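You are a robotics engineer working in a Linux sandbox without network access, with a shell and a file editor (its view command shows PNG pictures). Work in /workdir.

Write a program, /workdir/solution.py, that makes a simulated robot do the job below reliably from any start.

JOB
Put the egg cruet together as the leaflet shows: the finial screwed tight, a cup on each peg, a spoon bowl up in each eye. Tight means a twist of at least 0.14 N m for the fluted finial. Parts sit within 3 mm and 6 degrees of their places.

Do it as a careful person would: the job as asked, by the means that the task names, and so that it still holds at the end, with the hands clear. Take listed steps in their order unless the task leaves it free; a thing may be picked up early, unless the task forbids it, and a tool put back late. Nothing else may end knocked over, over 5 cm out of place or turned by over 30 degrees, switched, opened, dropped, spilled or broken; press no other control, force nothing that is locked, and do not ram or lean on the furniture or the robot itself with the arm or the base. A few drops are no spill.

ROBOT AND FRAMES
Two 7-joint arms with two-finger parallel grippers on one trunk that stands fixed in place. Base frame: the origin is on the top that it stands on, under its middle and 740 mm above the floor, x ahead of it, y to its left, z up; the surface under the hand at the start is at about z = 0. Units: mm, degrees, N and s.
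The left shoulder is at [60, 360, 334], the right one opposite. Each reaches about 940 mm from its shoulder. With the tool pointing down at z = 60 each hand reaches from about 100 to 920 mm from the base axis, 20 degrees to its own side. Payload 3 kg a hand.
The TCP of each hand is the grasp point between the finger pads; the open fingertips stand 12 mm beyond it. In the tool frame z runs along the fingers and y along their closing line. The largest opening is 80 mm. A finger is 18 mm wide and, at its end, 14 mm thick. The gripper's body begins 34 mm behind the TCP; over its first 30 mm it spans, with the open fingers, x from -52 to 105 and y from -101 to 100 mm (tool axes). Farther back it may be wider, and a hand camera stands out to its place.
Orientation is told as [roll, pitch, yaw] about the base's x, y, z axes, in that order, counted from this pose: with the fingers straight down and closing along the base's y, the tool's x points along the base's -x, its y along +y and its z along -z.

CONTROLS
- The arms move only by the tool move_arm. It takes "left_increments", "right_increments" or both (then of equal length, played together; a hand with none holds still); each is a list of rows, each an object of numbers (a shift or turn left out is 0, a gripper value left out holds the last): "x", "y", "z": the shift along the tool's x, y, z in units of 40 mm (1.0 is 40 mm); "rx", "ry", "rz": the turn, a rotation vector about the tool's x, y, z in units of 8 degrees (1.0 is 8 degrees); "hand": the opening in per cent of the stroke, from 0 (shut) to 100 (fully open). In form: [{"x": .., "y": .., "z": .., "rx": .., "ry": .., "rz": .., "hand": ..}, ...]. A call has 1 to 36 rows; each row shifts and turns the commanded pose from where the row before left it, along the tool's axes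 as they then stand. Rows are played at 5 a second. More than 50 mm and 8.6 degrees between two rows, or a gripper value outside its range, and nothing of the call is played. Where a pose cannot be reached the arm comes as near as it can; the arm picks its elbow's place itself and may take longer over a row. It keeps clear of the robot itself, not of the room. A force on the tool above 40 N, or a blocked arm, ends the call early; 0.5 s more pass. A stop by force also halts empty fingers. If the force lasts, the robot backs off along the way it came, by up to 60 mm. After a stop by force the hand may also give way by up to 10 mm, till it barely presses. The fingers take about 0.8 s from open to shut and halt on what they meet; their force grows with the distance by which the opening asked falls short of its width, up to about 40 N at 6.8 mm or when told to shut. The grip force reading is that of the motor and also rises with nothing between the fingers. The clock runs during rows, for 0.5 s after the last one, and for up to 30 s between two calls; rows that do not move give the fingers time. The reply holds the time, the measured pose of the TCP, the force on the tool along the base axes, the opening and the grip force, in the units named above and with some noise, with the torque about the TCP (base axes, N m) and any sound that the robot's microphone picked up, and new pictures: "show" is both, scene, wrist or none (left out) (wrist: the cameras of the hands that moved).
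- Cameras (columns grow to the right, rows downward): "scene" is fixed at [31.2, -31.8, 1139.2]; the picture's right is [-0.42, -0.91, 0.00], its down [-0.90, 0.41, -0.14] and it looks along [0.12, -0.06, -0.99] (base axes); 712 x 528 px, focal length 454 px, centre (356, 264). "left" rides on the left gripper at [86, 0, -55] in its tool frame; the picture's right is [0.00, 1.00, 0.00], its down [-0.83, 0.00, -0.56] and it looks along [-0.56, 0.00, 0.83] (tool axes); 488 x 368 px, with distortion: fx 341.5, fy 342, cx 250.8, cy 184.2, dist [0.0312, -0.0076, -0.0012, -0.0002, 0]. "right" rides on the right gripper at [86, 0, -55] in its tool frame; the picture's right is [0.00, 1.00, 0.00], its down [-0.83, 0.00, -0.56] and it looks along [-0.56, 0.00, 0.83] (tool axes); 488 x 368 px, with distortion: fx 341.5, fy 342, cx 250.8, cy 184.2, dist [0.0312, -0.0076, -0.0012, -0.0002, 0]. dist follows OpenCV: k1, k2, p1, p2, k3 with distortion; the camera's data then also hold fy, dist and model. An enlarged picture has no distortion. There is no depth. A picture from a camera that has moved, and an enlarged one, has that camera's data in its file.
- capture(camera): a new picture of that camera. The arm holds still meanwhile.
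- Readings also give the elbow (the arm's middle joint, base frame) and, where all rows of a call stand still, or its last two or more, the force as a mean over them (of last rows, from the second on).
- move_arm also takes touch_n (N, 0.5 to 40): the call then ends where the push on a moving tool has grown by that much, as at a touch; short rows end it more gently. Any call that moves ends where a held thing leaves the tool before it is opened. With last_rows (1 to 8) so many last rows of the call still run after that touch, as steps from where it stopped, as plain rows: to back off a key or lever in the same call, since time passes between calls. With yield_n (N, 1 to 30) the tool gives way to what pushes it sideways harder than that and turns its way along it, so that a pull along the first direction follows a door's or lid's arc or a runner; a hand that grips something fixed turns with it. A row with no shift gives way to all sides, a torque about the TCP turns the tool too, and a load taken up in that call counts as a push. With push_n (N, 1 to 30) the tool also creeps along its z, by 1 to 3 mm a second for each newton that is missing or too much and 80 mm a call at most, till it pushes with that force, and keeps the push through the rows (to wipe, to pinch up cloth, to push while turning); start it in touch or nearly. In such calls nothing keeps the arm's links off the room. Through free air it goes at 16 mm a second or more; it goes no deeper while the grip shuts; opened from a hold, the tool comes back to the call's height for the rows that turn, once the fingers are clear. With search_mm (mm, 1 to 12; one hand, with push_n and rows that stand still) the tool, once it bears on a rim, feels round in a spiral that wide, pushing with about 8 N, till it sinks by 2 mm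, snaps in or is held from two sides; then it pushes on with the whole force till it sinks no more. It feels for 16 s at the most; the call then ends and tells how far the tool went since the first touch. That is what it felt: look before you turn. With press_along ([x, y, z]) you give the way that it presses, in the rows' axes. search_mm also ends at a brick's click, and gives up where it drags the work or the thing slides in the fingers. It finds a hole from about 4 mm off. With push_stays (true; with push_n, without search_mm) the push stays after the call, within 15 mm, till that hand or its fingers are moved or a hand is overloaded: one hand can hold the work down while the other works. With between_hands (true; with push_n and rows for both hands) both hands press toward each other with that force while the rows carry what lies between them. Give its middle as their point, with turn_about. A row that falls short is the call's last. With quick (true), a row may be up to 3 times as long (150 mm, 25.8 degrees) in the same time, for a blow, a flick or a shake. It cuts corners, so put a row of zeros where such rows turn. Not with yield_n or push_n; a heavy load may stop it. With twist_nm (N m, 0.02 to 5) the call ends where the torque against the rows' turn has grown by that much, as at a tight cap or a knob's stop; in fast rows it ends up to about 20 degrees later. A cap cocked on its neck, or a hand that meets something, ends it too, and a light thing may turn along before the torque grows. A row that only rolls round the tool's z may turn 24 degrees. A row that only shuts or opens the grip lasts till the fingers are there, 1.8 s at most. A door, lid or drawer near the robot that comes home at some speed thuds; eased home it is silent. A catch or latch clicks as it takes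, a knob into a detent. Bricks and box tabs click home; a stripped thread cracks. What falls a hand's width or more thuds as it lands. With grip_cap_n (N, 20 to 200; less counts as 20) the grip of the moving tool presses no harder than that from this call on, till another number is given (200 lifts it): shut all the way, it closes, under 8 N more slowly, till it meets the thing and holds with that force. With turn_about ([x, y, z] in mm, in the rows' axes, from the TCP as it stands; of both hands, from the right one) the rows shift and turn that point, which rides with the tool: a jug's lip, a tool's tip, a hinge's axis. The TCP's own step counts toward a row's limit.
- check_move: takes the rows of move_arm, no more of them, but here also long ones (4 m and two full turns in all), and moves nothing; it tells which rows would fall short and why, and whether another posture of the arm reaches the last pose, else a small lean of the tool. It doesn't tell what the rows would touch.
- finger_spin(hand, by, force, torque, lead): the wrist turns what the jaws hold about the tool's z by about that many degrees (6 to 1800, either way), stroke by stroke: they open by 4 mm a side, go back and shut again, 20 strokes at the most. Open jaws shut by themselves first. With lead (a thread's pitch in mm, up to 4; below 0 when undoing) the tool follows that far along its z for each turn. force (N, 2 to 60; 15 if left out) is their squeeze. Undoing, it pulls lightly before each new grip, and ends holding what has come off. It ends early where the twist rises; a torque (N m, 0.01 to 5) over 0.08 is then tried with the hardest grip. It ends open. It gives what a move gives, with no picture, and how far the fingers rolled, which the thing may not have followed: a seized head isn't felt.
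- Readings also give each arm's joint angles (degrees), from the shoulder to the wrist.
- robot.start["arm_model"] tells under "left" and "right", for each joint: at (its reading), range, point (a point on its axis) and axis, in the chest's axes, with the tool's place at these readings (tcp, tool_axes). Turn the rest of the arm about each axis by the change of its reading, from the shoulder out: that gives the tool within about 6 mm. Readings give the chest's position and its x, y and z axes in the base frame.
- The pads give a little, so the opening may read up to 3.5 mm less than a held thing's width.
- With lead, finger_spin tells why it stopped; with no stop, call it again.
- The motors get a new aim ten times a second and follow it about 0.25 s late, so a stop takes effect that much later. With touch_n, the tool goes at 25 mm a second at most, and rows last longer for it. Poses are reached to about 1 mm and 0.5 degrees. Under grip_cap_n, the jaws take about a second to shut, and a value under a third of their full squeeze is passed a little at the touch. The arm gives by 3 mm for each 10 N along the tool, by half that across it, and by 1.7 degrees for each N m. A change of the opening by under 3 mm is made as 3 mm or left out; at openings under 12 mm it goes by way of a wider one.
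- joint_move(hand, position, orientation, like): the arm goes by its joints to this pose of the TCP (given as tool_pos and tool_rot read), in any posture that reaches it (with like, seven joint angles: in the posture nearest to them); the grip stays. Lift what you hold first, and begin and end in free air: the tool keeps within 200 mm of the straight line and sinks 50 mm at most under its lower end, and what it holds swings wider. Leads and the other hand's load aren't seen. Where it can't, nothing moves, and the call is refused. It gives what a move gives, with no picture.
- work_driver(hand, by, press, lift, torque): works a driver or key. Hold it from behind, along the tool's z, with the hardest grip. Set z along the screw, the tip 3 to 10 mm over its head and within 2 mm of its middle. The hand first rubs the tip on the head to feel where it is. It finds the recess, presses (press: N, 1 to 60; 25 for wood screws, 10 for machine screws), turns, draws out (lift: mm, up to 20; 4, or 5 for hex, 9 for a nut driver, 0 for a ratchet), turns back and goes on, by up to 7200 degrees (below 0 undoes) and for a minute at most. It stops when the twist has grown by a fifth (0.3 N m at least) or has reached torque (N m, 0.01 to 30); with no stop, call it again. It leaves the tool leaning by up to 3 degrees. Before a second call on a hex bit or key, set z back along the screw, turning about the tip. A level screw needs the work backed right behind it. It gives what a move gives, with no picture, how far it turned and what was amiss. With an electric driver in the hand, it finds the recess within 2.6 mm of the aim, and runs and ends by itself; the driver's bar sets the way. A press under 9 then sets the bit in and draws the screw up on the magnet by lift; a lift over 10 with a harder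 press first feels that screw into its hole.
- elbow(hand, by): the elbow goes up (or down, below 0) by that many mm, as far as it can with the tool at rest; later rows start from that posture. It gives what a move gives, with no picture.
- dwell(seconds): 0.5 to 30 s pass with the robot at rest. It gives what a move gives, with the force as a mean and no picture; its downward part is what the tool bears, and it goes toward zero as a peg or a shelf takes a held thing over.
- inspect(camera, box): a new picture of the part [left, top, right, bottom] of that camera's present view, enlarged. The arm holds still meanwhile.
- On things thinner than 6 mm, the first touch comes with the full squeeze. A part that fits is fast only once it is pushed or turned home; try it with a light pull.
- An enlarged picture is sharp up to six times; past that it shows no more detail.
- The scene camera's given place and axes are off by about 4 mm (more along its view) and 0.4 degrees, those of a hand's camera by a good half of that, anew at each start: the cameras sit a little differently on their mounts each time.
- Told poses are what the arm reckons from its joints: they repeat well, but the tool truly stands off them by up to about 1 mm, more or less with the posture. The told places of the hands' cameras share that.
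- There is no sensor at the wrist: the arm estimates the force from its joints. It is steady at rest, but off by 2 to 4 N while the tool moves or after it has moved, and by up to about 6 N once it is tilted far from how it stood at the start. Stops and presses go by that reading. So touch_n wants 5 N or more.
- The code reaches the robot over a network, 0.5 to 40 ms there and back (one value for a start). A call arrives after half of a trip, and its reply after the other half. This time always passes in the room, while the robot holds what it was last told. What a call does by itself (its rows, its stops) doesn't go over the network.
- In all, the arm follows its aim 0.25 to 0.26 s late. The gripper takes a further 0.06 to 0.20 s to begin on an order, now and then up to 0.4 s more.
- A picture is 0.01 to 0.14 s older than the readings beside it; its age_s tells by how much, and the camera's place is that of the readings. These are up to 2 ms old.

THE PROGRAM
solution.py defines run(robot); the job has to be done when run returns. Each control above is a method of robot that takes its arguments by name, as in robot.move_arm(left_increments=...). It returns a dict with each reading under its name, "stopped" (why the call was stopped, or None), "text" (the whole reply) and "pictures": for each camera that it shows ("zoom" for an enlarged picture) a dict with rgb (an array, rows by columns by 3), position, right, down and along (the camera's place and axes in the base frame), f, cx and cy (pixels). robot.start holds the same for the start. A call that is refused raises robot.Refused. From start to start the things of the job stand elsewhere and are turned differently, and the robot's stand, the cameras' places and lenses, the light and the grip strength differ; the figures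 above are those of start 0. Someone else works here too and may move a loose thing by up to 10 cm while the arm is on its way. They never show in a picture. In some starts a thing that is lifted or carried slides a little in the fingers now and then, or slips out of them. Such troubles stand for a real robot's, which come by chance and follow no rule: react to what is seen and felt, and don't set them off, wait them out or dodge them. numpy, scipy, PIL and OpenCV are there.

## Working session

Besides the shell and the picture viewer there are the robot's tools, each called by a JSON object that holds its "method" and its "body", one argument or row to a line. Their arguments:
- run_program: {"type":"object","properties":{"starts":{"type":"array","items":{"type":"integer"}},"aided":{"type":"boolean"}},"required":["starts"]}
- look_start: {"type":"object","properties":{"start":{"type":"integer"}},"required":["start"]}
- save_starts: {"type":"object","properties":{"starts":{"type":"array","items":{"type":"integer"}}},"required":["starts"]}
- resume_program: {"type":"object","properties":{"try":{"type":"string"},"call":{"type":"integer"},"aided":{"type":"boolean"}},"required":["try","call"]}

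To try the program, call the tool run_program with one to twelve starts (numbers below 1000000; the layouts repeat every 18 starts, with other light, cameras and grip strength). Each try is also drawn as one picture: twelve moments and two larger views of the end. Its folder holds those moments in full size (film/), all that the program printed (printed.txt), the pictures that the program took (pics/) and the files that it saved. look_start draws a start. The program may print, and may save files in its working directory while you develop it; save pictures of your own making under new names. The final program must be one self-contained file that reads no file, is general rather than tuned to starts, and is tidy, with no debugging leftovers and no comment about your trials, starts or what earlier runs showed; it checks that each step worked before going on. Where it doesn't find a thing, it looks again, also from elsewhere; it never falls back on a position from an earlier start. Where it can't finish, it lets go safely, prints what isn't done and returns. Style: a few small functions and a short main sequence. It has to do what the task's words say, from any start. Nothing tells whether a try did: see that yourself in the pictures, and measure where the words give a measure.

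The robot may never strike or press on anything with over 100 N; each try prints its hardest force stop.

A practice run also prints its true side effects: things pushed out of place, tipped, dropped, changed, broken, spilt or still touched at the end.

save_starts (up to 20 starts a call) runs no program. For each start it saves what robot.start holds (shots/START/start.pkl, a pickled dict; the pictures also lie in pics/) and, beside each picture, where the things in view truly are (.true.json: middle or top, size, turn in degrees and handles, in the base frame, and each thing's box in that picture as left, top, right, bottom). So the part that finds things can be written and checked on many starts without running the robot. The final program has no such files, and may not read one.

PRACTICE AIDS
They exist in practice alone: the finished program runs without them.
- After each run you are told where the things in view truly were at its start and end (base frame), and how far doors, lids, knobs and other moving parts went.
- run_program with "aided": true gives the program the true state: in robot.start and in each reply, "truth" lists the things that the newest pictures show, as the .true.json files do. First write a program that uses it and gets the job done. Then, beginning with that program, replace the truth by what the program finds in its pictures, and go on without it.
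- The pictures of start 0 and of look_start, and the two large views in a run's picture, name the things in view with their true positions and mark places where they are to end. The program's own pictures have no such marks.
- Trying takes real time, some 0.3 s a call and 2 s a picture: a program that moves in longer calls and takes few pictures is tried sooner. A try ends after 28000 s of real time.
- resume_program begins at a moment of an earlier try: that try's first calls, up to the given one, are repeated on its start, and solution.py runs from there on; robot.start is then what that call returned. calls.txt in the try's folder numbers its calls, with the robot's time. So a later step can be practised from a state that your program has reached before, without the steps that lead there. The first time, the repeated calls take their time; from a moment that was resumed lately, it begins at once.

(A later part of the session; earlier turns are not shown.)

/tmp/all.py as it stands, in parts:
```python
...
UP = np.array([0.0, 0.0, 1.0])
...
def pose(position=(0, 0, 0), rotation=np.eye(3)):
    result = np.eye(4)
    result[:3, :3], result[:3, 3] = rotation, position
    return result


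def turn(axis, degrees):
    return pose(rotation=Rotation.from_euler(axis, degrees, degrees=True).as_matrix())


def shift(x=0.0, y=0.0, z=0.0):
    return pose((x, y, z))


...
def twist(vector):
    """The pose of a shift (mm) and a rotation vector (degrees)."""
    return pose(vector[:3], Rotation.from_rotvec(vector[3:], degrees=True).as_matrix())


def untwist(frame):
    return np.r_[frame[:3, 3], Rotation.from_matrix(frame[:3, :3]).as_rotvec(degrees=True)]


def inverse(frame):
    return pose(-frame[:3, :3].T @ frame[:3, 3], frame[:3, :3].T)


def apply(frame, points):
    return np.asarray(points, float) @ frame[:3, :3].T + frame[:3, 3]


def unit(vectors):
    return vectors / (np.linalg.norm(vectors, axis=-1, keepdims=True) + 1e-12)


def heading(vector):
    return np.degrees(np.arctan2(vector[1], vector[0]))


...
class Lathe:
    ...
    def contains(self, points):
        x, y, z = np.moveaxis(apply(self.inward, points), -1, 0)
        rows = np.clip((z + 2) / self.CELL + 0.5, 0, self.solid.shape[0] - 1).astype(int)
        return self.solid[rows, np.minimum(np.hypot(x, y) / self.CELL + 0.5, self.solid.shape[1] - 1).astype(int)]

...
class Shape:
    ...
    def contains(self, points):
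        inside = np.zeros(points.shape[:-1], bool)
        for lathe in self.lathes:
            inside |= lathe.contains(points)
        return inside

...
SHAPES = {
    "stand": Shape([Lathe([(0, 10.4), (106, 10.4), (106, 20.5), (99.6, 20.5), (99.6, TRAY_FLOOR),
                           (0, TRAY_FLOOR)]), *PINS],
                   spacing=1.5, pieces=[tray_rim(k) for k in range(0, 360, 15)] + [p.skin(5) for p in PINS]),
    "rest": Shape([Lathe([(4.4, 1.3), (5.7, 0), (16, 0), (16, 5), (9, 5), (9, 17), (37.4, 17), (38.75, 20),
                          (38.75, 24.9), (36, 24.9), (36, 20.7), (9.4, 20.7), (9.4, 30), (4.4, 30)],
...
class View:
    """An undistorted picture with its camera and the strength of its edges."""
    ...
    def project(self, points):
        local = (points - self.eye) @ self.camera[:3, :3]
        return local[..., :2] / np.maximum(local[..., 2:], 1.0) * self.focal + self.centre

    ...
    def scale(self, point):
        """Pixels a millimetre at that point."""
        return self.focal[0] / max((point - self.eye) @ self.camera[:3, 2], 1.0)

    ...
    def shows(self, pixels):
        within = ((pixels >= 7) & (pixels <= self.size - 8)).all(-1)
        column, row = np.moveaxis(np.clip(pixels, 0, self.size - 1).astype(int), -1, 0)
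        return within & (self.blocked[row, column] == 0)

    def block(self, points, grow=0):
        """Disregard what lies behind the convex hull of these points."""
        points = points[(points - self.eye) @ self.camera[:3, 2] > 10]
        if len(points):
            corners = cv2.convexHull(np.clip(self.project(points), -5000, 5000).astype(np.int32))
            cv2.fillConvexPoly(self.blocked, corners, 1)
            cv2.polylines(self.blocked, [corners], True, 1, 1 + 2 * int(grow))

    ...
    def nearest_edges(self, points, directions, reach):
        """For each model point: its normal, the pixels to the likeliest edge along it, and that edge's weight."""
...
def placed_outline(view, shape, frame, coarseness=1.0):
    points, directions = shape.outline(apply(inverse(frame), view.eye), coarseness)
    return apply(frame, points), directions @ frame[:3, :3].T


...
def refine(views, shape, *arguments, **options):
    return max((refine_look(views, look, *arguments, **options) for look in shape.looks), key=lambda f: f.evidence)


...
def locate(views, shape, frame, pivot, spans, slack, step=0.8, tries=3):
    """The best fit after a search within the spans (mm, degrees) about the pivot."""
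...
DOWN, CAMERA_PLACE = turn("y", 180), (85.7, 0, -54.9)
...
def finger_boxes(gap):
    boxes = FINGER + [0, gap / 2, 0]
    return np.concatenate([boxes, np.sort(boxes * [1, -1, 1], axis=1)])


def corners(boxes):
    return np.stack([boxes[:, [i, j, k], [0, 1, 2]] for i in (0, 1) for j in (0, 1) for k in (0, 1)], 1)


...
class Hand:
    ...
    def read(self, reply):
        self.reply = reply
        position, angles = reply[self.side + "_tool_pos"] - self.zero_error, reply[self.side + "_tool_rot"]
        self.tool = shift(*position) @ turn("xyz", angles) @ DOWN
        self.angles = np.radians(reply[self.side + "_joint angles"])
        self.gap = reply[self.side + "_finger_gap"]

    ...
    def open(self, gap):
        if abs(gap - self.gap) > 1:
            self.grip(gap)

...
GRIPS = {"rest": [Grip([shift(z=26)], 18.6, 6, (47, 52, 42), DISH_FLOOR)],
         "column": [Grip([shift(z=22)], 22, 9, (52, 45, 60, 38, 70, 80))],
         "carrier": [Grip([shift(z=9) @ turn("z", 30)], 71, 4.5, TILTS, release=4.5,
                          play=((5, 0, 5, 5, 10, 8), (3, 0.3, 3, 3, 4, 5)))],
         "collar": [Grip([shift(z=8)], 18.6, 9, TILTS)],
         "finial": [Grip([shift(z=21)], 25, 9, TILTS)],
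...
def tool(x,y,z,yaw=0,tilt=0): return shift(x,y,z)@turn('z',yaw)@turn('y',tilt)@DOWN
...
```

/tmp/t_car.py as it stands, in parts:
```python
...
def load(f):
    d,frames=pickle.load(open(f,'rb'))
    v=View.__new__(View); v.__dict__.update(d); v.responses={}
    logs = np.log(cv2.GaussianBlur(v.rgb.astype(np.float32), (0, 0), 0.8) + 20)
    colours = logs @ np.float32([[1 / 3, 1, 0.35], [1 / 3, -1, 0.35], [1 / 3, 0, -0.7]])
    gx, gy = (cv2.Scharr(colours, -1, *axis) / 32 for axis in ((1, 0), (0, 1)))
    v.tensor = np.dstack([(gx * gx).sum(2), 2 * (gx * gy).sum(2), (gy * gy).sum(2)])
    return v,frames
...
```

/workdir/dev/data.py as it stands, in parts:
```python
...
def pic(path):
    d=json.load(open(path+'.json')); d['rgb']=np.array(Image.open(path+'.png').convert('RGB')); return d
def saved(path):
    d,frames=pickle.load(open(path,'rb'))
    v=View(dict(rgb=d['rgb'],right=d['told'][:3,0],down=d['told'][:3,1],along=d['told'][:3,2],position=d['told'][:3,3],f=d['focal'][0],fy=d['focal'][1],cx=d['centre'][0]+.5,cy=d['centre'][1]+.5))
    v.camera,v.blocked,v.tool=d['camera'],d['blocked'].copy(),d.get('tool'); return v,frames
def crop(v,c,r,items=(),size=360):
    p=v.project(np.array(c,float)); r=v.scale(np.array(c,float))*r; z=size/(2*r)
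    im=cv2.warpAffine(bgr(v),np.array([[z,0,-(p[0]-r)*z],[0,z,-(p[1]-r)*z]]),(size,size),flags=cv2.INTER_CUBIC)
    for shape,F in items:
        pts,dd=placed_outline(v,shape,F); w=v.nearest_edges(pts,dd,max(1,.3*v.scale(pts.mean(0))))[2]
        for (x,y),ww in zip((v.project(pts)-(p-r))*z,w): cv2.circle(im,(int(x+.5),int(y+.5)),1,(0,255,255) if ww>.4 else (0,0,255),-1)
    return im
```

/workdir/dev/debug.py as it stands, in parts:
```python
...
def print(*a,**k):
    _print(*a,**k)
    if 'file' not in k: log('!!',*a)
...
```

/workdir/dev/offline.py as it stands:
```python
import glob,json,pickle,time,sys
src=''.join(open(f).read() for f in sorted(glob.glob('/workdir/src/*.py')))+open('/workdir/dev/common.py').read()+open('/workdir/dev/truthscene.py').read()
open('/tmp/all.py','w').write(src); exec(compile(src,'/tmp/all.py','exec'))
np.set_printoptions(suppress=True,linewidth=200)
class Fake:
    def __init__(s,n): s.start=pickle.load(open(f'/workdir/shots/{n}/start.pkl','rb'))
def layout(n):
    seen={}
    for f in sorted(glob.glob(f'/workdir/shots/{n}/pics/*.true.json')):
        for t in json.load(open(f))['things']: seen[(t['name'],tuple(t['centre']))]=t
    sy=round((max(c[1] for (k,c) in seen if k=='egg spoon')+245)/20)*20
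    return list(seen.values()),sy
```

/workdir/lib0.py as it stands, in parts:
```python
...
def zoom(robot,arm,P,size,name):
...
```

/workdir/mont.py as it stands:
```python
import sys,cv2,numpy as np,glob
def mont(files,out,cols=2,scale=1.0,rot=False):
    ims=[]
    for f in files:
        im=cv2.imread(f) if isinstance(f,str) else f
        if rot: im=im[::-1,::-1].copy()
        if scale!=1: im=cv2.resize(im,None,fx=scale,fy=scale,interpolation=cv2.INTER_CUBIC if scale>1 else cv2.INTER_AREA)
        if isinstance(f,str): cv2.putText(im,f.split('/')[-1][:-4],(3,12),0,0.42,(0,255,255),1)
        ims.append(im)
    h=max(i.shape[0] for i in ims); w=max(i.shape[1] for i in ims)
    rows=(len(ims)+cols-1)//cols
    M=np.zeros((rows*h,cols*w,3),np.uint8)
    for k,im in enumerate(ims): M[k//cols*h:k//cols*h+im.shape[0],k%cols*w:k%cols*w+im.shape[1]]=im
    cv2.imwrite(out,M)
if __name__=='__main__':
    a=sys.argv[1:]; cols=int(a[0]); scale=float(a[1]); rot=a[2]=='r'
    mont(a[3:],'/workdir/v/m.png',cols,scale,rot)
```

```bash
cd /workdir
ls runs/051_start216 | head -20; ls runs/051_start216 | wc -l; ls runs/04[29]*/*.pkl runs/05[1456]*/*.pkl 2>/dev/null | wc -l; cat dev/debug.py; cat src/b_shape.py; grep -n "def hide" -A12 src/i_find.py; df -h /workdir | tail -1; nproc; free -g
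```

```text
calls.txt
film.png
log.txt
o008_find_stand_board.pkl
o008_find_stand_board.png
o008_find_stand_stand.pkl
o008_find_stand_stand.png
o045_find_leaflet_leaflet.pkl
o045_find_leaflet_leaflet.png
o050_find_leaflet_leaflet.pkl
o050_find_leaflet_leaflet.png
o099_sees_rest.pkl
o099_sees_rest.png
o112_see_held_rest.pkl
o112_see_held_rest.png
o120_seen_in_seat_rest.pkl
o120_seen_in_seat_rest.png
o131_sees_column.pkl
o131_sees_column.png
o143_see_held_column.pkl
205
4466


# ---- dev only: logging wrappers
import re, pickle, time, sys, functools, traceback
from PIL import Image
LOG=open('log.txt','w',buffering=1); STATE={'n':0,'t':0.0,'calls':0,'pic':0}
def log(*a): print('[%d %.0fs]'%(STATE['calls'],STATE['t']),*a,file=LOG)
def P(F): return '(%.1f %.1f %.1f) ln %.1f'%(*F[:3,3],lean(F))
def desc(T): return '(%d %d %d) yaw %d tilt %d'%(*T[:3,3],heading(np.cross(T[:3,1],UP)),np.degrees(np.arcsin(T[2,0])))
def overlay(name,view,shape,frames):
    im=view.rgb.copy(); im[view.blocked>0]=im[view.blocked>0]*0.75
    for F,cols in zip(frames,(((80,120,255),(80,120,255)),((255,255,0),(255,0,0)))[-len(frames):]):
        pts,dd=placed_outline(view,shape,F); w=view.nearest_edges(pts,dd,max(1,0.3*view.scale(pts.mean(0))))[2]
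        for (x,y),ww in zip(view.project(pts).round().astype(int),w):
            if 0<=x<im.shape[1] and 0<=y<im.shape[0]: im[y,x]=cols[int(ww<.4)]
    Image.fromarray(im[::-1,::-1]).save('o%03d_%s.png'%(STATE['calls'],name))
    d={k:v for k,v in view.__dict__.items() if k not in('responses','tensor')}
    pickle.dump((d,frames),open('o%03d_%s.pkl'%(STATE['calls'],name),'wb'))
_locate=locate
def locate(views,shape,frame,pivot,*a,**k):
    fit=_locate(views,shape,frame,pivot,*a,**k); f=sys._getframe(1); who=f.f_code.co_name
    if who=='refit': who=f.f_back.f_code.co_name
    if who=='fit':
        if a[1][-1]>5: return fit
        who='sees'
    if who=="sees" and "look_over" in [x.name for x in traceback.extract_stack()[-6:]] and fit.share>0.45: return fit
    if who not in('identify','calibrate','<listcomp>'):
        kind=[n for n in SHAPES if SHAPES[n] is shape][0]
        log(' ',who,kind,'d',untwist(inverse(pivot)@fit.frame@inverse(frame)@pivot).round(1),'share %.2f shown %.2f ev %.0f'%(fit.share,fit.shown,fit.evidence),P(fit.frame))
        overlay(who+'_'+kind,views[-1],shape,[frame,fit.frame])
    return fit
_refine=refine
def refine(views,shape,frame,pivot,*a,**k):
    fit=_refine(views,shape,frame,pivot,*a,**k)
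    if sys._getframe(1).f_code.co_name=='see_held': log('  usual d',untwist(inverse(pivot)@fit.frame@inverse(frame)@pivot).round(1),'share %.2f ev %.0f'%(fit.share,fit.evidence))
    return fit
def logged(owner,name,fmt):
    f=getattr(owner,name) if owner else globals()[name]
    @functools.wraps(f)
    def g(*a,**k):
        t=time.process_time(); r=f(*a,**k)
        try: s=fmt(r,*a)
        except Exception as e: s='logfail %r'%e
        if s: log(name,s,'cpu %.0f'%(time.process_time()-t))
        return r
    setattr(owner,name,g) if owner else globals().__setitem__(name,g)
logged(None,'identify',lambda r,v,sc,p,*a:r and '%s -> %s'%(p[:2].round(),(r.kind,r.middle.round(1).tolist(),round(lean(r.frame)))))
logged(None,'calibrate',lambda r,*a:'%s %s'%(untwist(r[0]).round(1),P(r[1])))
logged(None,'choose_plan',lambda p,*a:'none' if p is None else '%s %s %s cost %.1f | %s -> %s'%(p.thing.kind,p.thing.middle.round(),p.hand.side,p.cost,desc(p.pick.tool),desc(p.place.tool)))
logged(None,'lower',lambda r,h,g,c,m:'%s dz %.1f'%(r,(h.tool@h.hold)[2,3]-g[2,3]))
logged(None,'make_room',lambda r,*a:'done')
logged(None,'tighten',lambda r,*a:'done')
logged(None,'take',lambda r,c,p:'gap %.1f'%p.hand.gap)
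logged(Scene,'drop',lambda r,s,*t:t and str([(x.kind,x.middle.round().tolist()) for x in t]))
_print=print
def print(*a,**k):
    _print(*a,**k)
    if 'file' not in k: log('!!',*a)
def instrument(robot):
    for name in('move_arm','capture','inspect','check_move','joint_move','finger_spin','dwell'):
        def mk(f,name):
            def g(**k):
                r=f(**k); STATE['calls']+=1; STATE['t']=r.get('time',STATE['t']) or STATE['t']; s='left' if 'left_increments' in k or k.get('hand')=='left' else 'right'
                if r.get('stopped') or r.get('sound') or (name=='move_arm' and 'out of reach' in r['text']):
                    log('  *',name,re.sub(r'the commanded pose.*|the force on the tool |stopped in ','',r.get('stopped') or 'reach')[:90],r.get('sound') or '',r[s+'_tool_pos'],'F',r[s+'_ft_force'],'gap',r[s+'_finger_gap'])
                return r
            return g
        setattr(robot,name,mk(getattr(robot,name),name))
_run=run
def run(robot):
    np.set_printoptions(suppress=True,linewidth=200); instrument(robot); t=time.time()
    try: _run(robot)
    finally: log('END real %.0f cpu %.0f'%(time.time()-t,time.process_time()))
logged(None,'ways_to_socket',lambda r,*a:'%s seen %s spin %.1f'%(r[0].round(2),r[1].round(2),r[2]))
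logged(None,'gauge_spoon',lambda r,c,h,s:desc(h.tool)+' '+P(h.tool@h.hold))
logged(None,'finial_gap',lambda r,*a:'%.1f'%r)
logged(Cell,'approach',lambda r,c,h,s,*a:not r and 'refused %s %s'%(h.side,desc(s.tool)))
logged(Hand,'swing_to',lambda r,h,T,q:h.held and 'holding %s %s %s'%(h.held.kind,desc(T),np.degrees(h.angles).round()))
# ---------------------------------------------------------------- shapes

def spread(corners, spacing):
    """Evenly spaced points and directions along a polyline."""
    points, directions = [], []
    for a, b in zip(corners[:-1], corners[1:]):
        count = max(1, round(np.linalg.norm(b - a) / spacing))
        points.append(a + (np.arange(count)[:, None] + 0.5) / count * (b - a))
        directions.append(np.tile(unit(b - a), (count, 1)))
    return np.vstack(points), np.vstack(directions)


def ring(radius, spacing):
    """Unit vectors toward evenly spaced points on a level circle."""
    angles = np.linspace(0, 2 * np.pi, max(8, round(2 * np.pi * radius / spacing)), endpoint=False)
    return np.c_[np.cos(angles), np.sin(angles), 0 * angles]


def doubled(rays, angles):
    """Which rays lie within their angle (radians) of one that comes before them, other than their neighbours."""
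    first, second = cKDTree(rays).query_pairs(angles.max(initial=0), output_type="ndarray").T
    close = (np.linalg.norm(rays[first] - rays[second], axis=1) < angles[second]) & (second - first > 1)
    return np.isin(np.arange(len(rays)), second[close])


class Lathe:
    """A solid of revolution about the z of its place, which may stretch it; its profile runs counter-clockwise."""
    CELL = 0.2

    def __init__(self, profile, place=np.eye(4), smooth=(), faint=()):
        self.profile, self.place, self.smooth, self.faint = np.array(profile, float), place, smooth, faint
        cells = np.round((self.profile + [0, 2]) / self.CELL).astype(np.int32)
        solid = np.zeros(cells.max(0)[::-1] + 8, np.uint8)
        cv2.fillPoly(solid, [cells], 1)
        self.solid, self.inward = cv2.erode(solid, np.ones((5, 5), np.uint8)) > 0, np.linalg.inv(place)

    def contains(self, points):
        x, y, z = np.moveaxis(apply(self.inward, points), -1, 0)
        rows = np.clip((z + 2) / self.CELL + 0.5, 0, self.solid.shape[0] - 1).astype(int)
        return self.solid[rows, np.minimum(np.hypot(x, y) / self.CELL + 0.5, self.solid.shape[1] - 1).astype(int)]

    def skin(self, spacing):
        levels = np.vstack([self.profile, spread(self.profile, spacing)[0]])
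        return apply(self.place, np.vstack([radius * ring(radius, spacing) + height * UP for radius, height in levels]))

    def edges(self, eye, spacing):
        """Its creases and its silhouette; smooth creases show only as part of that, and faint ones count less."""
        eye, sides, edges = apply(self.inward, eye), np.roll(self.profile, -1, 0) - self.profile, []
        for index, (radius, height) in enumerate(self.profile):
            outward = ring(radius, spacing * (3 if index in self.faint else 1))
            facing = [dz * (outward @ eye - radius) > dr * (eye[2] - height) for dr, dz in sides[[index - 1, index]]]
            outward = outward[((facing[0] != facing[1]) | (index not in self.smooth)) & (radius > 0)]
            edges.append((radius * outward + height * UP, np.cross(UP, outward)))
        for (r0, z0), (r1, z1) in zip(self.profile[:-1], self.profile[1:]):
            if z1 - z0 > 0.5:
                cosine = (r0 + (r1 - r0) / (z1 - z0) * (eye[2] - z0)) / (np.hypot(*eye[:2]) + 1e-9)
                for side in (-1, 1) if abs(cosine) < 0.98 else ():
                    angle = np.arctan2(eye[1], eye[0]) + side * np.arccos(cosine)
                    out = np.array([np.cos(angle), np.sin(angle), 0])
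                    edges.append(spread(np.array([r0 * out + z0 * UP, r1 * out + z1 * UP]), spacing))
        return [(apply(self.place, points), unit(directions @ self.place[:3, :3].T)) for points, directions in edges]


class Shape:
    """Lathes and sharp edges (wires) in a thing's own frame: origin under its middle, z up when it stands."""

    def __init__(self, lathes=(), wires=(), spacing=1.0, faces=(), pieces=None):
        self.lathes, self.wires, self.spacing = lathes, [np.array(w, float) for w in wires], spacing
        self.skin = np.vstack([*(lathe.skin(5) for lathe in lathes), *(spread(w, 5)[0] for w in self.wires), *faces])
        self.hull = self.skin[ConvexHull(self.skin, qhull_options="QJ").vertices]
        self.pieces = pieces or [lathe.skin(5) for lathe in lathes] + self.wires
        self.looks = [self]
        self.height, self.radius = self.hull[:, 2].max(), np.hypot(*self.hull[:, :2].T).max()

    def contains(self, points):
        inside = np.zeros(points.shape[:-1], bool)
        for lathe in self.lathes:
            inside |= lathe.contains(points)
        return inside

    def outline(self, eye, coarseness=1.0):
        """Points and directions of the edges that the shape does not hide from the eye, evenly spaced as seen."""
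        spacing = self.spacing * coarseness
        edges = [edge for lathe in self.lathes for edge in lathe.edges(eye, spacing)]
        edges += [spread(wire, spacing) for wire in self.wires]
        points, directions = (np.vstack(column) for column in zip(*edges))
        rays = unit(eye - points)
        seen = np.diff(np.floor(np.cumsum(np.sqrt(np.abs(1 - (rays * directions).sum(1) ** 2)))), prepend=0) > 0
        steps = np.arange(0.8, np.hypot(self.height, 2 * self.radius) if self.lathes else 0, 1.5)
        seen[seen] = ~self.contains(points[seen, None] + steps[:, None] * rays[seen, None]).any(1)
        seen[seen] = ~doubled(rays[seen], 0.55 * spacing / np.linalg.norm(eye - points[seen], axis=1))
        return points[seen], directions[seen]


18:def hide(view, things, grow=2.0):
19-    """Disregard these things, with a margin (mm), in the view."""
20-    for thing in things:
21-        for piece in thing.shape.pieces:
22-            view.block(apply(thing.frame, piece), grow * view.scale(thing.middle))
23-
24-
25:def hide_surroundings(view, scene, hands, reach, grow=5.0):
26-    """Disregard the robot, the board's corners, the stand, the leaflet and what lies beyond that reach of the board."""
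27-    for foot, radius in [((0, 0, 0), 68)] + [(hand.chain.shoulder * [1, 1, 0], 92) for hand in hands]:
28-        view.block(np.vstack([foot + (radius - 0.05 * z) * ring(radius, 20) + z * UP for z in range(0, 350, 40)]))
29-    board = scene.one("board").frame
30-    for x, y in product((-1, 1), repeat=2):
31-        view.block(apply(board, 12 * ring(12, 10) + (x * BOARD_HALF[0], y * BOARD_HALF[1], -4)))
32-    for side, axis in product((-1, 1), range(2)):
33-        beyond = lattice((1500, 1500, 0, 0, 0, 0), [50] * 6)[:, :3]
34-        beyond[:, axis] = side * (np.abs(beyond[:, axis]) + BOARD_HALF[axis] + reach)
35-        view.block(apply(board, beyond))
36-    hide(view, scene.all("board", "stand", "leaflet"), grow)
37-
/dev/vda        252G   11G   71G  13% /
2
               total        used        free      shared  buff/cache   available
Mem:               3           0           2           0           0           3
Swap:              0           0           0
```

```bash
cd /workdir; python - <<'E'
import cv2,glob,numpy as np
from mont import mont
ims=[]
for n in (276,277,278,279,280,282,283,284,285,286,287):
    f=sorted(glob.glob(f'runs/057_start{n}/film/*.png'))[-1]
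    im=cv2.imread(f); 
    if n==276: print(im.shape)
    im=im.copy(); cv2.putText(im,str(n),(5,25),0,0.8,(0,255,255),2); ims.append(im)
mont(ims,'v/m.png',4,0.55)
E
```

```text
(400, 640, 3)
```

View /workdir/v/m.png

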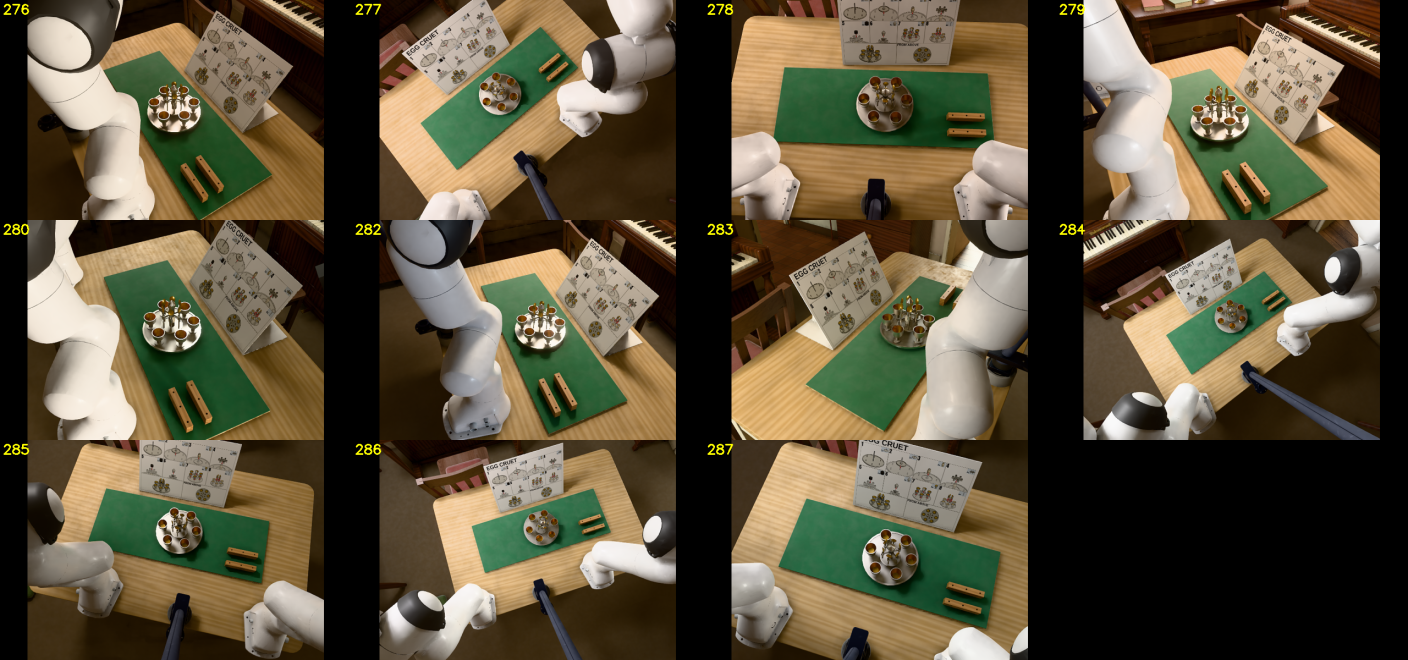

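```bash
cd /workdir; python - <<'E'
import cv2,glob,os,json,numpy as np
from mont import mont
out=[]
for n in (284,286):
    fs=sorted(glob.glob(f'runs/057_start{n}/pics/*_zoom.png'),key=lambda f:int(os.path.basename(f).split('_')[0]))
    J=[json.load(open(f[:-4]+'.json')) for f in fs]
    # the picture just before the camera goes back over the racks, and the very last one
    pick=[fs[k] for k in range(len(fs)-1) if J[k+1]['position'][1]<-280 and J[k]['position'][1]>-270 and J[k+1]['position'][2]<320 and J[k+1]['position'][0]<400][-5:]+[fs[-1]]
    print(pick); out+=pick
mont(out,'v/m.png',6,0.5)
E
```

```text
['runs/057_start284/pics/728_zoom.png', 'runs/057_start284/pics/762_zoom.png', 'runs/057_start284/pics/801_zoom.png', 'runs/057_start284/pics/838_zoom.png', 'runs/057_start284/pics/876_zoom.png', 'runs/057_start284/pics/911_zoom.png']
['runs/057_start286/pics/673_zoom.png', 'runs/057_start286/pics/709_zoom.png', 'runs/057_start286/pics/750_zoom.png', 'runs/057_start286/pics/787_zoom.png', 'runs/057_start286/pics/822_zoom.png', 'runs/057_start286/pics/858_zoom.png']
```

View /workdir/v/m.png

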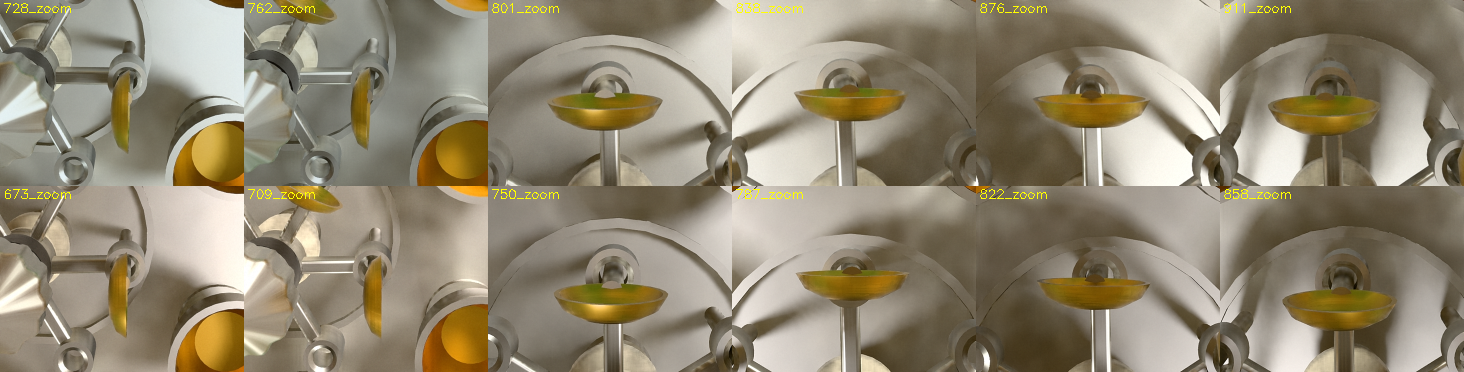

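```bash
cd /workdir; ls runs/*/o*_ways_to_socket_eye.pkl | cut -d/ -f2 | cut -d_ -f1 | uniq -c; grep -h -A12 "gauge_spoon" runs/051_start216/log.txt | sed -n 1,30p | cut -c1-170; cat > /tmp/c281.py <<'E'
exec(open('/workdir/dev/data.py').read())
from PIL import Image
P='/workdir/runs/057_start281/pics/'
S=SHAPES['spoon']
def vw(n):
    v=View(pic(P+f'{n}_zoom')); 
    return v
st=Fake(11).start
w=View(st['pictures']['right']); T=shift(*st['right_tool_pos'])@turn('xyz',st['right_tool_rot'])@DOWN
mount=pose(CAMERA_PLACE,(inverse(T)@w.told)[:3,:3])
grip=GRIPS['spoon'][1]
def prep(n):
    v=vw(n); v.tool=v.told@inverse(mount)
    for box in corners(finger_boxes(18.2)): v.block(apply(v.tool,box),0.7*v.scale(v.tool[:3,3]))
    return v
v=prep(669); best=None
for m in grip.frames:
    hold=inverse(m@turn('y',45)@DOWN@shift(z=-3)); F=v.tool@hold
    piv=v.tool@turn('y',np.degrees(np.arctan2(hold[0,2],hold[2,2])))
    f=locate([v],S,F,piv,(4,3,0,6,9,0),(3,3,2,5,7,7),1.0,4); print(f.share,f.evidence,untwist(inverse(piv)@f.frame@inverse(F)@piv).round(1))
    if best is None or f.evidence>best.evidence: best=f
hold=inverse(v.tool)@best.frame
ims=[crop(v,apply(best.frame,(0,0,70)),16,[(S,best.frame)])]; data=[]
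for n in (677,679,681):
    v=prep(n); F=v.tool@hold; piv=v.tool@turn('y',np.degrees(np.arctan2(hold[0,2],hold[2,2])))
    spans,slack=grip.play; likely=np.divide(slack,5); likely[5]=slack[5]
    u=refine([v],S,F,piv,likely,reach=1.2); s=locate([v],S,F,piv,spans,slack,1.0,4)
    print(n,'usual',round(u.share,2),round(u.evidence,1),'slid',round(s.share,2),round(s.evidence,1),untwist(inverse(piv)@s.frame@inverse(F)@piv).round(1))
    ims.append(crop(v,apply(F,(0,0,70)),16,[(S,s.frame)]))
    K=shift(370,6,95.5); e=locate([v],SHAPES['eye'],K,K,(6,6,0,0,0,0),(4,4,5,0,0,0),0.5); print(' eye',e.share,e.frame[:3,3].round(1),F[:3,3].round(1))
    v.responses={}; data.append((n,{k:x for k,x in v.__dict__.items()},F,e.frame))
pickle.dump(data,open('/tmp/c281.pkl','wb'))
mont(ims,'/workdir/v/m.png',4)
E
python /tmp/c281.py
```

```text
     90 038
    198 040
    194 042
    195 049
    111 051
    138 055
[614 1249s] gauge_spoon (331 -289 223) yaw 0 tilt 29 (333.1 -288.7 119.2) ln 1.6 cpu 1
[622 1260s]   usual d [ 0.1 -0.   0.  -0.  -0.1  0. ] share 0.63 ev 11
[622 1260s]   see_held spoon d [ 0.4 -0.1 -0.5 -0.   1.6  0. ] share 0.58 shown 0.45 ev 10 (368.6 -93.1 117.6) ln 1.5
[622 1260s]   ways_to_socket eye d [ 0.8 -0.3  0.  -0.  -0.  -0. ] share 0.62 shown 0.71 ev 19 (371.1 -94.7 95.5) ln 0.0
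[622 1260s] ways_to_socket [ 0.34 -0.4 ] seen [ 0.13 -0.25] spin 0.0 cpu 1
[624 1264s]   usual d [ 0.1 -0.   0.  -0.  -0.1  0. ] share 0.60 ev 10
[624 1264s]   see_held spoon d [ 0.3 -0.1 -0.3 -0.   1.6  0. ] share 0.56 shown 0.44 ev 9 (368.1 -93.9 117.7) ln 1.6
[624 1264s]   ways_to_socket eye d [ 0.7 -0.1  0.  -0.  -0.  -0. ] share 0.63 shown 0.72 ev 21 (371.0 -94.5 95.5) ln 0.0
[624 1264s] ways_to_socket [0.53 0.67] seen [0.41 0.8 ] spin 0.0 cpu 1
[626 1267s]   usual d [ 0.1 -0.   0.  -0.  -0.1  0. ] share 0.62 ev 11
[626 1267s]   see_held spoon d [ 0.3 -0.1 -0.4 -0.   1.3  0. ] share 0.59 shown 0.44 ev 10 (369.1 -93.4 117.6) ln 1.2
[626 1267s]   ways_to_socket eye d [ 0.7  0.   0.  -0.  -0.  -0. ] share 0.60 shown 0.72 ev 18 (371.0 -94.3 95.5) ln 0.0
[626 1267s] ways_to_socket [ 0.08 -0.04] seen [-0.09  0.11] spin 0.0 cpu 1
--
[653 1317s] gauge_spoon (485 -276 223) yaw -150 tilt 30 (486.5 -277.7 119.5) ln 1.0 cpu 1
[660 1326s]   usual d [ 0.  -0.   0.   0.  -0.1  0. ] share 0.46 ev 5
[660 1326s]   see_held spoon d [ 0.4  0.1 -0.2  0.1  2.3  0. ] share 0.44 shown 0.47 ev 5 (387.0 -116.7 117.4) ln 2.4
[660 1326s]   ways_to_socket eye d [ 0.8  1.   0.  -0.  -0.  -0. ] share 0.46 shown 0.79 ev 9 (386.1 -119.3 95.5) ln 0.0
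[660 1326s] ways_to_socket [-0.55  1.25] seen [-0.57  1.44] spin 0.0 cpu 1
[662 1330s]   usual d [-0.  -0.  -0.   0.1 -0.1  0. ] share 0.44 ev 4
[662 1330s]   see_held spoon d [0.2 0.1 0.  0.2 2.1 0. ] share 0.47 shown 0.47 ev 6 (386.2 -116.1 117.5) ln 2.2
[662 1330s]   ways_to_socket eye d [ 0.8  0.9  0.  -0.   0.  -0. ] share 0.45 shown 0.75 ev 7 (386.2 -119.5 95.5) ln 0.0
[662 1330s] ways_to_socket [0.39 0.24] seen [0.24 0.38] spin 0.0 cpu 1
[664 1333s]   usual d [-0.1 -0.  -0.  -0.  -0.8  0. ] share 0.43 ev 3
[664 1333s]   see_held spoon d [ 0.3  0.2 -0.1 -0.2 -0.8 -0. ] share 0.47 shown 0.42 ev 5 (385.5 -121.8 98.4) ln 0.8
[664 1333s]   ways_to_socket eye d [ 0.8  1.  -0.  -0.   0.   0. ] share 0.51 shown 0.60 ev 10 (386.1 -119.4 95.5) ln 0.0
[664 1333s] ways_to_socket [0.51 0.78] seen [0.56 2.03] spin 0.0 cpu 1
--
[692 1379s] gauge_spoon (412 -281 219) yaw -60 tilt 45 (409.9 -280.3 120.1) ln 0.7 cpu 2
[700 1391s]   usual d [ 0.  -0.   0.   0.  -0.1  0.2] share 0.71 ev 24
0.8172130973936959 30.088523472154016 [-1.6  1.8  0.6  0.2 -0.5 -0.3]
0.7622140000780296 19.90993620376883 [-1.5  1.4 -0.2  0.5 -0.6 -4.1]
677 usual 0.68 21.0 slid 0.73 24.1 [ 0.6 -0.2 -0.1  3.1 -0.6 -1.8]
 eye 0.7539838700034005 [372.2   7.   94.9] [373.2   7.5 116.4]
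679 usual 0.65 19.0 slid 0.73 24.7 [ 0.5 -0.1  0.2  3.1 -0.7 -1.8]
 eye 0.7423054504758235 [372.4   6.9  95. ] [372.7   6.8 116.4]
681 usual 0.71 23.2 slid 0.74 24.7 [ 0.6 -0.2 -0.1  3.5 -0.7 -2. ]
 eye 0.7767467720985755 [370.5   7.7  94.7] [372.4   6.7  97.8]
```

View /workdir/v/m.png

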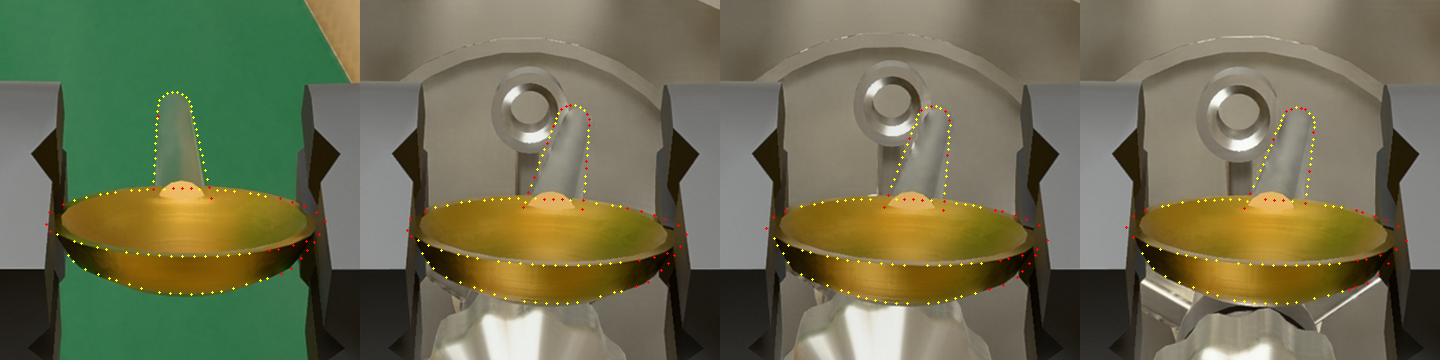

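```bash
cd /workdir; cat > /tmp/cue.py <<'E'
exec(open('/workdir/dev/data.py').read())
import os,copy
def cue(view,socket,seat,spoon):
    points,directions=placed_outline(view,socket,seat)
    rays=unit(view.eye-points)
    hidden=SHAPES['spoon'].contains(apply(inverse(spoon),points[:,None]+np.arange(1,120,1.0)[:,None]*rays[:,None])).any(1)
    w=view.nearest_edges(points,directions,max(1.0,0.3*view.scale(points.mean(0))))[2]
    sh=view.shows(view.project(points))
    return (hidden&sh).sum(), w[hidden&sh].sum()/max(1,(hidden&sh).sum()), w[~hidden&sh].sum()/max(1,(~hidden&sh).sum())
def fromdict(d):
    v=View(dict(rgb=d['rgb'],right=d['told'][:3,0],down=d['told'][:3,1],along=d['told'][:3,2],position=d['told'][:3,3],f=d['focal'][0],fy=d['focal'][1],cx=d['centre'][0]+.5,cy=d['centre'][1]+.5))
    v.camera,v.blocked,v.tool=d['camera'],d['blocked'].copy(),d.get('tool'); return v
if __name__=='__main__':
  for n,d,F,E in pickle.load(open('/tmp/c281.pkl','rb')): print(n,np.round(cue(fromdict(d),SHAPES['eye'],E,F),2))
  R=[]
  for f in sorted(glob.glob('/workdir/runs/0[45]*/o*_ways_to_socket_eye.pkl')):
    g=f.replace('ways_to_socket_eye','see_held_spoon')
    if not os.path.exists(g): continue
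    v,(F,slid)=saved(g); K,E=pickle.load(open(f,'rb'))[1]
    c=cue(v,SHAPES['eye'],E,F); R.append((f,F[2,3],np.degrees(np.arcsin(v.tool[2,0])),*c))
  pickle.dump(R,open('/tmp/cue.pkl','wb'))
  A=np.array([r[1:] for r in R])
  for name,sel in (('above',A[:,0]>108),('in',A[:,0]<=108)):
    B=A[sel]; print(name,len(B),'count pct',np.percentile(B[:,2],[0,5,25,50,75,100]))
    B=B[B[:,2]>=10]; print(' share hidden',len(B),np.percentile(B[:,3],[5,25,50,75,90,95,99,100]).round(2),'free',np.percentile(B[:,4],[0,5,25,50,75,100]).round(2))
    print(' ratio',np.percentile(B[:,3]/B[:,4],[5,25,50,75,90,95,99,100]).round(2))
E
time python /tmp/cue.py
```

```text
677 [64.    0.8   0.74]
679 [53.    0.83  0.72]
681 [60.    0.79  0.77]
above 590 count pct [ 15.  34.  42.  52.  57. 119.]
 share hidden 590 [0.01 0.03 0.05 0.09 0.15 0.19 0.3  0.55] free [0.01 0.15 0.5  0.62 0.72 0.85]
 ratio [0.02 0.05 0.09 0.2  0.4  0.64 1.64 9.23]
in 246 count pct [ 41.   46.   50.   53.5  58.  117. ]
 share hidden 246 [0.01 0.03 0.05 0.11 0.22 0.27 0.33 0.36] free [0.19 0.49 0.6  0.67 0.75 0.84]
 ratio [0.01 0.05 0.08 0.18 0.32 0.39 0.45 0.52]
real	0m12.431s
user	0m11.845s
sys	0m0.480s
```

```bash
cd /workdir; cat > /tmp/cue2.py <<'E'
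__name__='x'; exec(open('/tmp/cue.py').read())
def hidden_by(view,points,spoon):
    rays=points[:,None]+np.arange(1,120)[:,None]*unit(view.eye-points)[:,None]
    return SHAPES['spoon'].contains(apply(inverse(spoon),rays)).any(1)
def cue2(view,socket,seat,spoon):
    points,directions=placed_outline(view,socket,seat)
    met=view.nearest_edges(points,directions,max(1.0,0.3*view.scale(points.mean(0))))[2]
    side=unit(np.cross(apply(inverse(spoon),view.eye),UP))
    swung=spoon@shift(z=97)@twist(np.r_[0,0,0,6*side])@shift(z=-97)
    behind=hidden_by(view,points,spoon); before=hidden_by(view,points,swung)&~behind
    return behind.sum(),met[behind].mean(),before.sum(),met[before].sum()/max(1,before.sum()),points,behind,before
def show(v,E,c,txt):
    im=crop(v,apply(E,(0,0,16)),11,size=240); p=v.project(apply(E,(0,0,16))); r=v.scale(apply(E,(0,0,16)))*11
    for (x,y),b,f in zip((v.project(c[4])-(p-r))*120/r,c[5],c[6]):
        if b or f: im[int(y+.5)%240,int(x+.5)%240]=(0,0,255) if b else (0,255,0)
    cv2.putText(im,txt+' %.2f %.2f'%(c[1],c[3]),(2,12),0,.4,(0,255,255),1); return im
ims=[]
for n,d,F,E in pickle.load(open('/tmp/c281.pkl','rb')): v=fromdict(d); c=cue2(v,SHAPES['eye'],E,F); print(n,np.round(c[:4],2))
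ims.append(show(v,E,c,'281'))
R=[]
for f in sorted(glob.glob('/workdir/runs/0[345]*/o*_ways_to_socket_eye.pkl')):
    g=f.replace('ways_to_socket_eye','see_held_spoon')
    if not os.path.exists(g): continue
    v,(F,slid)=saved(g); K,E=pickle.load(open(f,'rb'))[1]
    if F[2,3]>108: continue
    c=cue2(v,SHAPES['eye'],E,F); tilt=np.degrees(np.arcsin(v.tool[2,0])); R.append((tilt,*c[:4],show(v,E,c,f[14:17]+f[23:31]+' t%d'%round(tilt))))
A=np.array([r[:5] for r in R]); d=A[:,4]-A[:,2]
for t in (-30,-15,0,15,30,38,45,52):
    s=abs(A[:,0]-t)<3.4
    if s.any(): print(t,s.sum(),'nbefore',np.percentile(A[s,3],[0,50,100]),'before',np.percentile(A[s,4],[0,5,25,50,100]).round(2),'diff',np.percentile(d[s],[0,5,25,50,100]).round(2))
mont(ims+[R[k][5] for k in np.argsort(d)[:17]],'/workdir/v/m.png',6)
E
python /tmp/cue2.py
```

```text
677 [64.   0.8 71.   0.8]
679 [53.    0.83 84.    0.82]
681 [60.    0.79 60.    0.81]
15 13 nbefore [47. 51. 54.] before [0.44 0.46 0.5  0.52 0.65] diff [0.38 0.4  0.43 0.47 0.6 ]
30 73 nbefore [52. 58. 64.] before [0.29 0.36 0.47 0.56 0.79] diff [0.26 0.32 0.43 0.49 0.73]
38 3 nbefore [63. 66. 67.] before [0.46 0.47 0.49 0.51 0.59] diff [0.41 0.42 0.46 0.51 0.51]
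45 125 nbefore [58. 72. 83.] before [0.3  0.48 0.6  0.7  0.85] diff [0.11 0.44 0.57 0.65 0.81]
52 61 nbefore [70. 89. 99.] before [0.32 0.48 0.63 0.68 0.83] diff [0.11 0.31 0.4  0.47 0.76]
```

View /workdir/v/m.png

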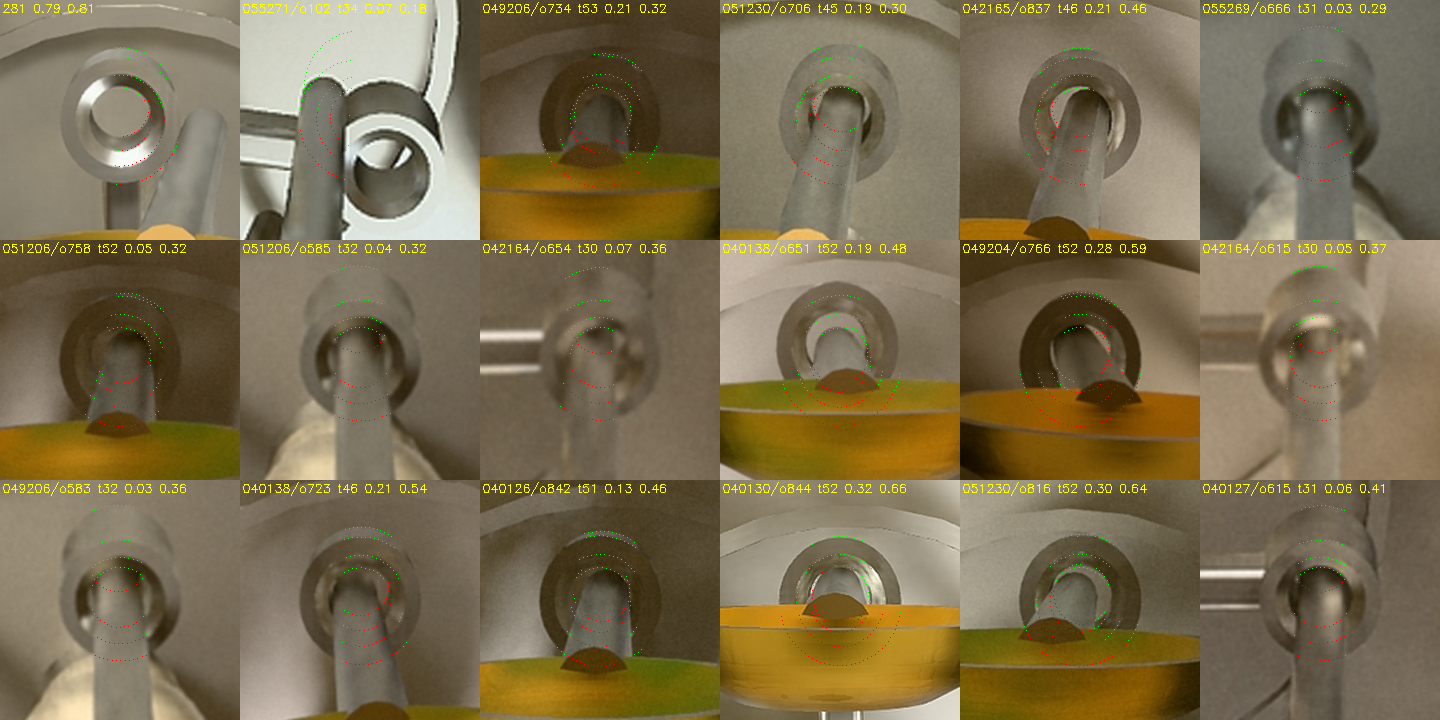

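```bash
cd /workdir; cat > /tmp/cy2.py <<'E'
exec(open('/workdir/dev/data.py').read())
from PIL import Image
import os
for s in map(int,sys.argv[1:]):
  d=f'/workdir/runs/057_start{s}'; sy=layout(s%18)[1]
  F=shift(355,sy,95.5); out=[]
  for f in sorted(glob.glob(d+'/pics/*zoom.png'),key=lambda f:int(os.path.basename(f).split('_')[0])):
    n=int(os.path.basename(f).split('_')[0])
    if n<200: continue
    j=json.load(open(f[:-4]+'.json'))
    if np.hypot(j['position'][0]-355,j['position'][1]-sy)>260: continue
    v=View(pic(f[:-4]))
    pts=apply(F,SHAPES['carrier'].hull)
    if v.shows(v.project(pts)).mean()<0.45 or v.scale(F[:3,3])<2.5: continue
    fit=locate([v],SHAPES['carrier'],F,F,(5,5,0,0,0,10),(5,5,5,1,1,30),1.2)
    if fit.share>0.22: out.append('%d:%.1f(%.2f)'%(n,(heading(fit.frame[:,0])+30)%60-30,fit.share))
  print(s,' '.join(out),flush=True)
E
time python /tmp/cy2.py 280 284 285 276 277 278 279
```

```text
280 232:0.2(0.64) 264:0.1(0.36) 275:0.1(0.36) 359:0.1(0.46) 639:0.1(0.39) 641:0.1(0.40) 643:0.7(0.36) 677:1.6(0.40) 679:1.6(0.38) 681:1.8(0.34)
284 300:0.5(0.66) 450:0.2(0.47) 720:0.1(0.40) 723:-0.3(0.27) 755:0.2(0.41) 757:0.6(0.32) 829:6.7(0.24) 831:3.0(0.27)
285 258:-0.4(0.70) 290:0.3(0.28) 376:-0.5(0.58) 623:0.5(0.24) 664:1.2(0.26) 705:8.6(0.23) 740:-0.8(0.40) 742:-0.8(0.38) 744:-2.7(0.38) 749:-3.4(0.48)
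276 220:-0.1(0.69) 252:0.3(0.46) 346:0.2(0.57) 586:0.2(0.40) 588:0.2(0.39) 590:0.2(0.34) 624:0.1(0.39) 626:-0.4(0.33) 628:0.2(0.40) 665:0.6(0.25) 667:1.5(0.24) 669:10.9(0.25) 773:-6.1(0.23)
277 222:-0.0(0.69) 288:0.1(0.33) 410:0.3(0.52) 737:0.1(0.36) 739:0.2(0.35) 770:0.9(0.37) 772:1.0(0.37) 775:0.9(0.37) 777:1.9(0.34) 814:3.2(0.26)
278 213:-0.3(0.63) 345:-0.3(0.42) 621:-0.5(0.30) 623:-0.6(0.31) 625:-0.5(0.26) 663:-4.6(0.22) 665:2.9(0.23) 706:-0.5(0.31) 708:-0.4(0.32) 718:-0.4(0.31) 720:-0.4(0.31) 722:0.1(0.25) 798:-2.6(0.24)
279 234:0.1(0.65) 392:0.1(0.45) 681:-0.0(0.40) 683:-0.0(0.38) 685:0.0(0.39) 687:-0.1(0.36) 720:0.3(0.40) 722:0.3(0.40) 724:0.5(0.36) 795:-4.5(0.26)
real	0m42.816s
user	0m42.363s
sys	0m0.959s
```

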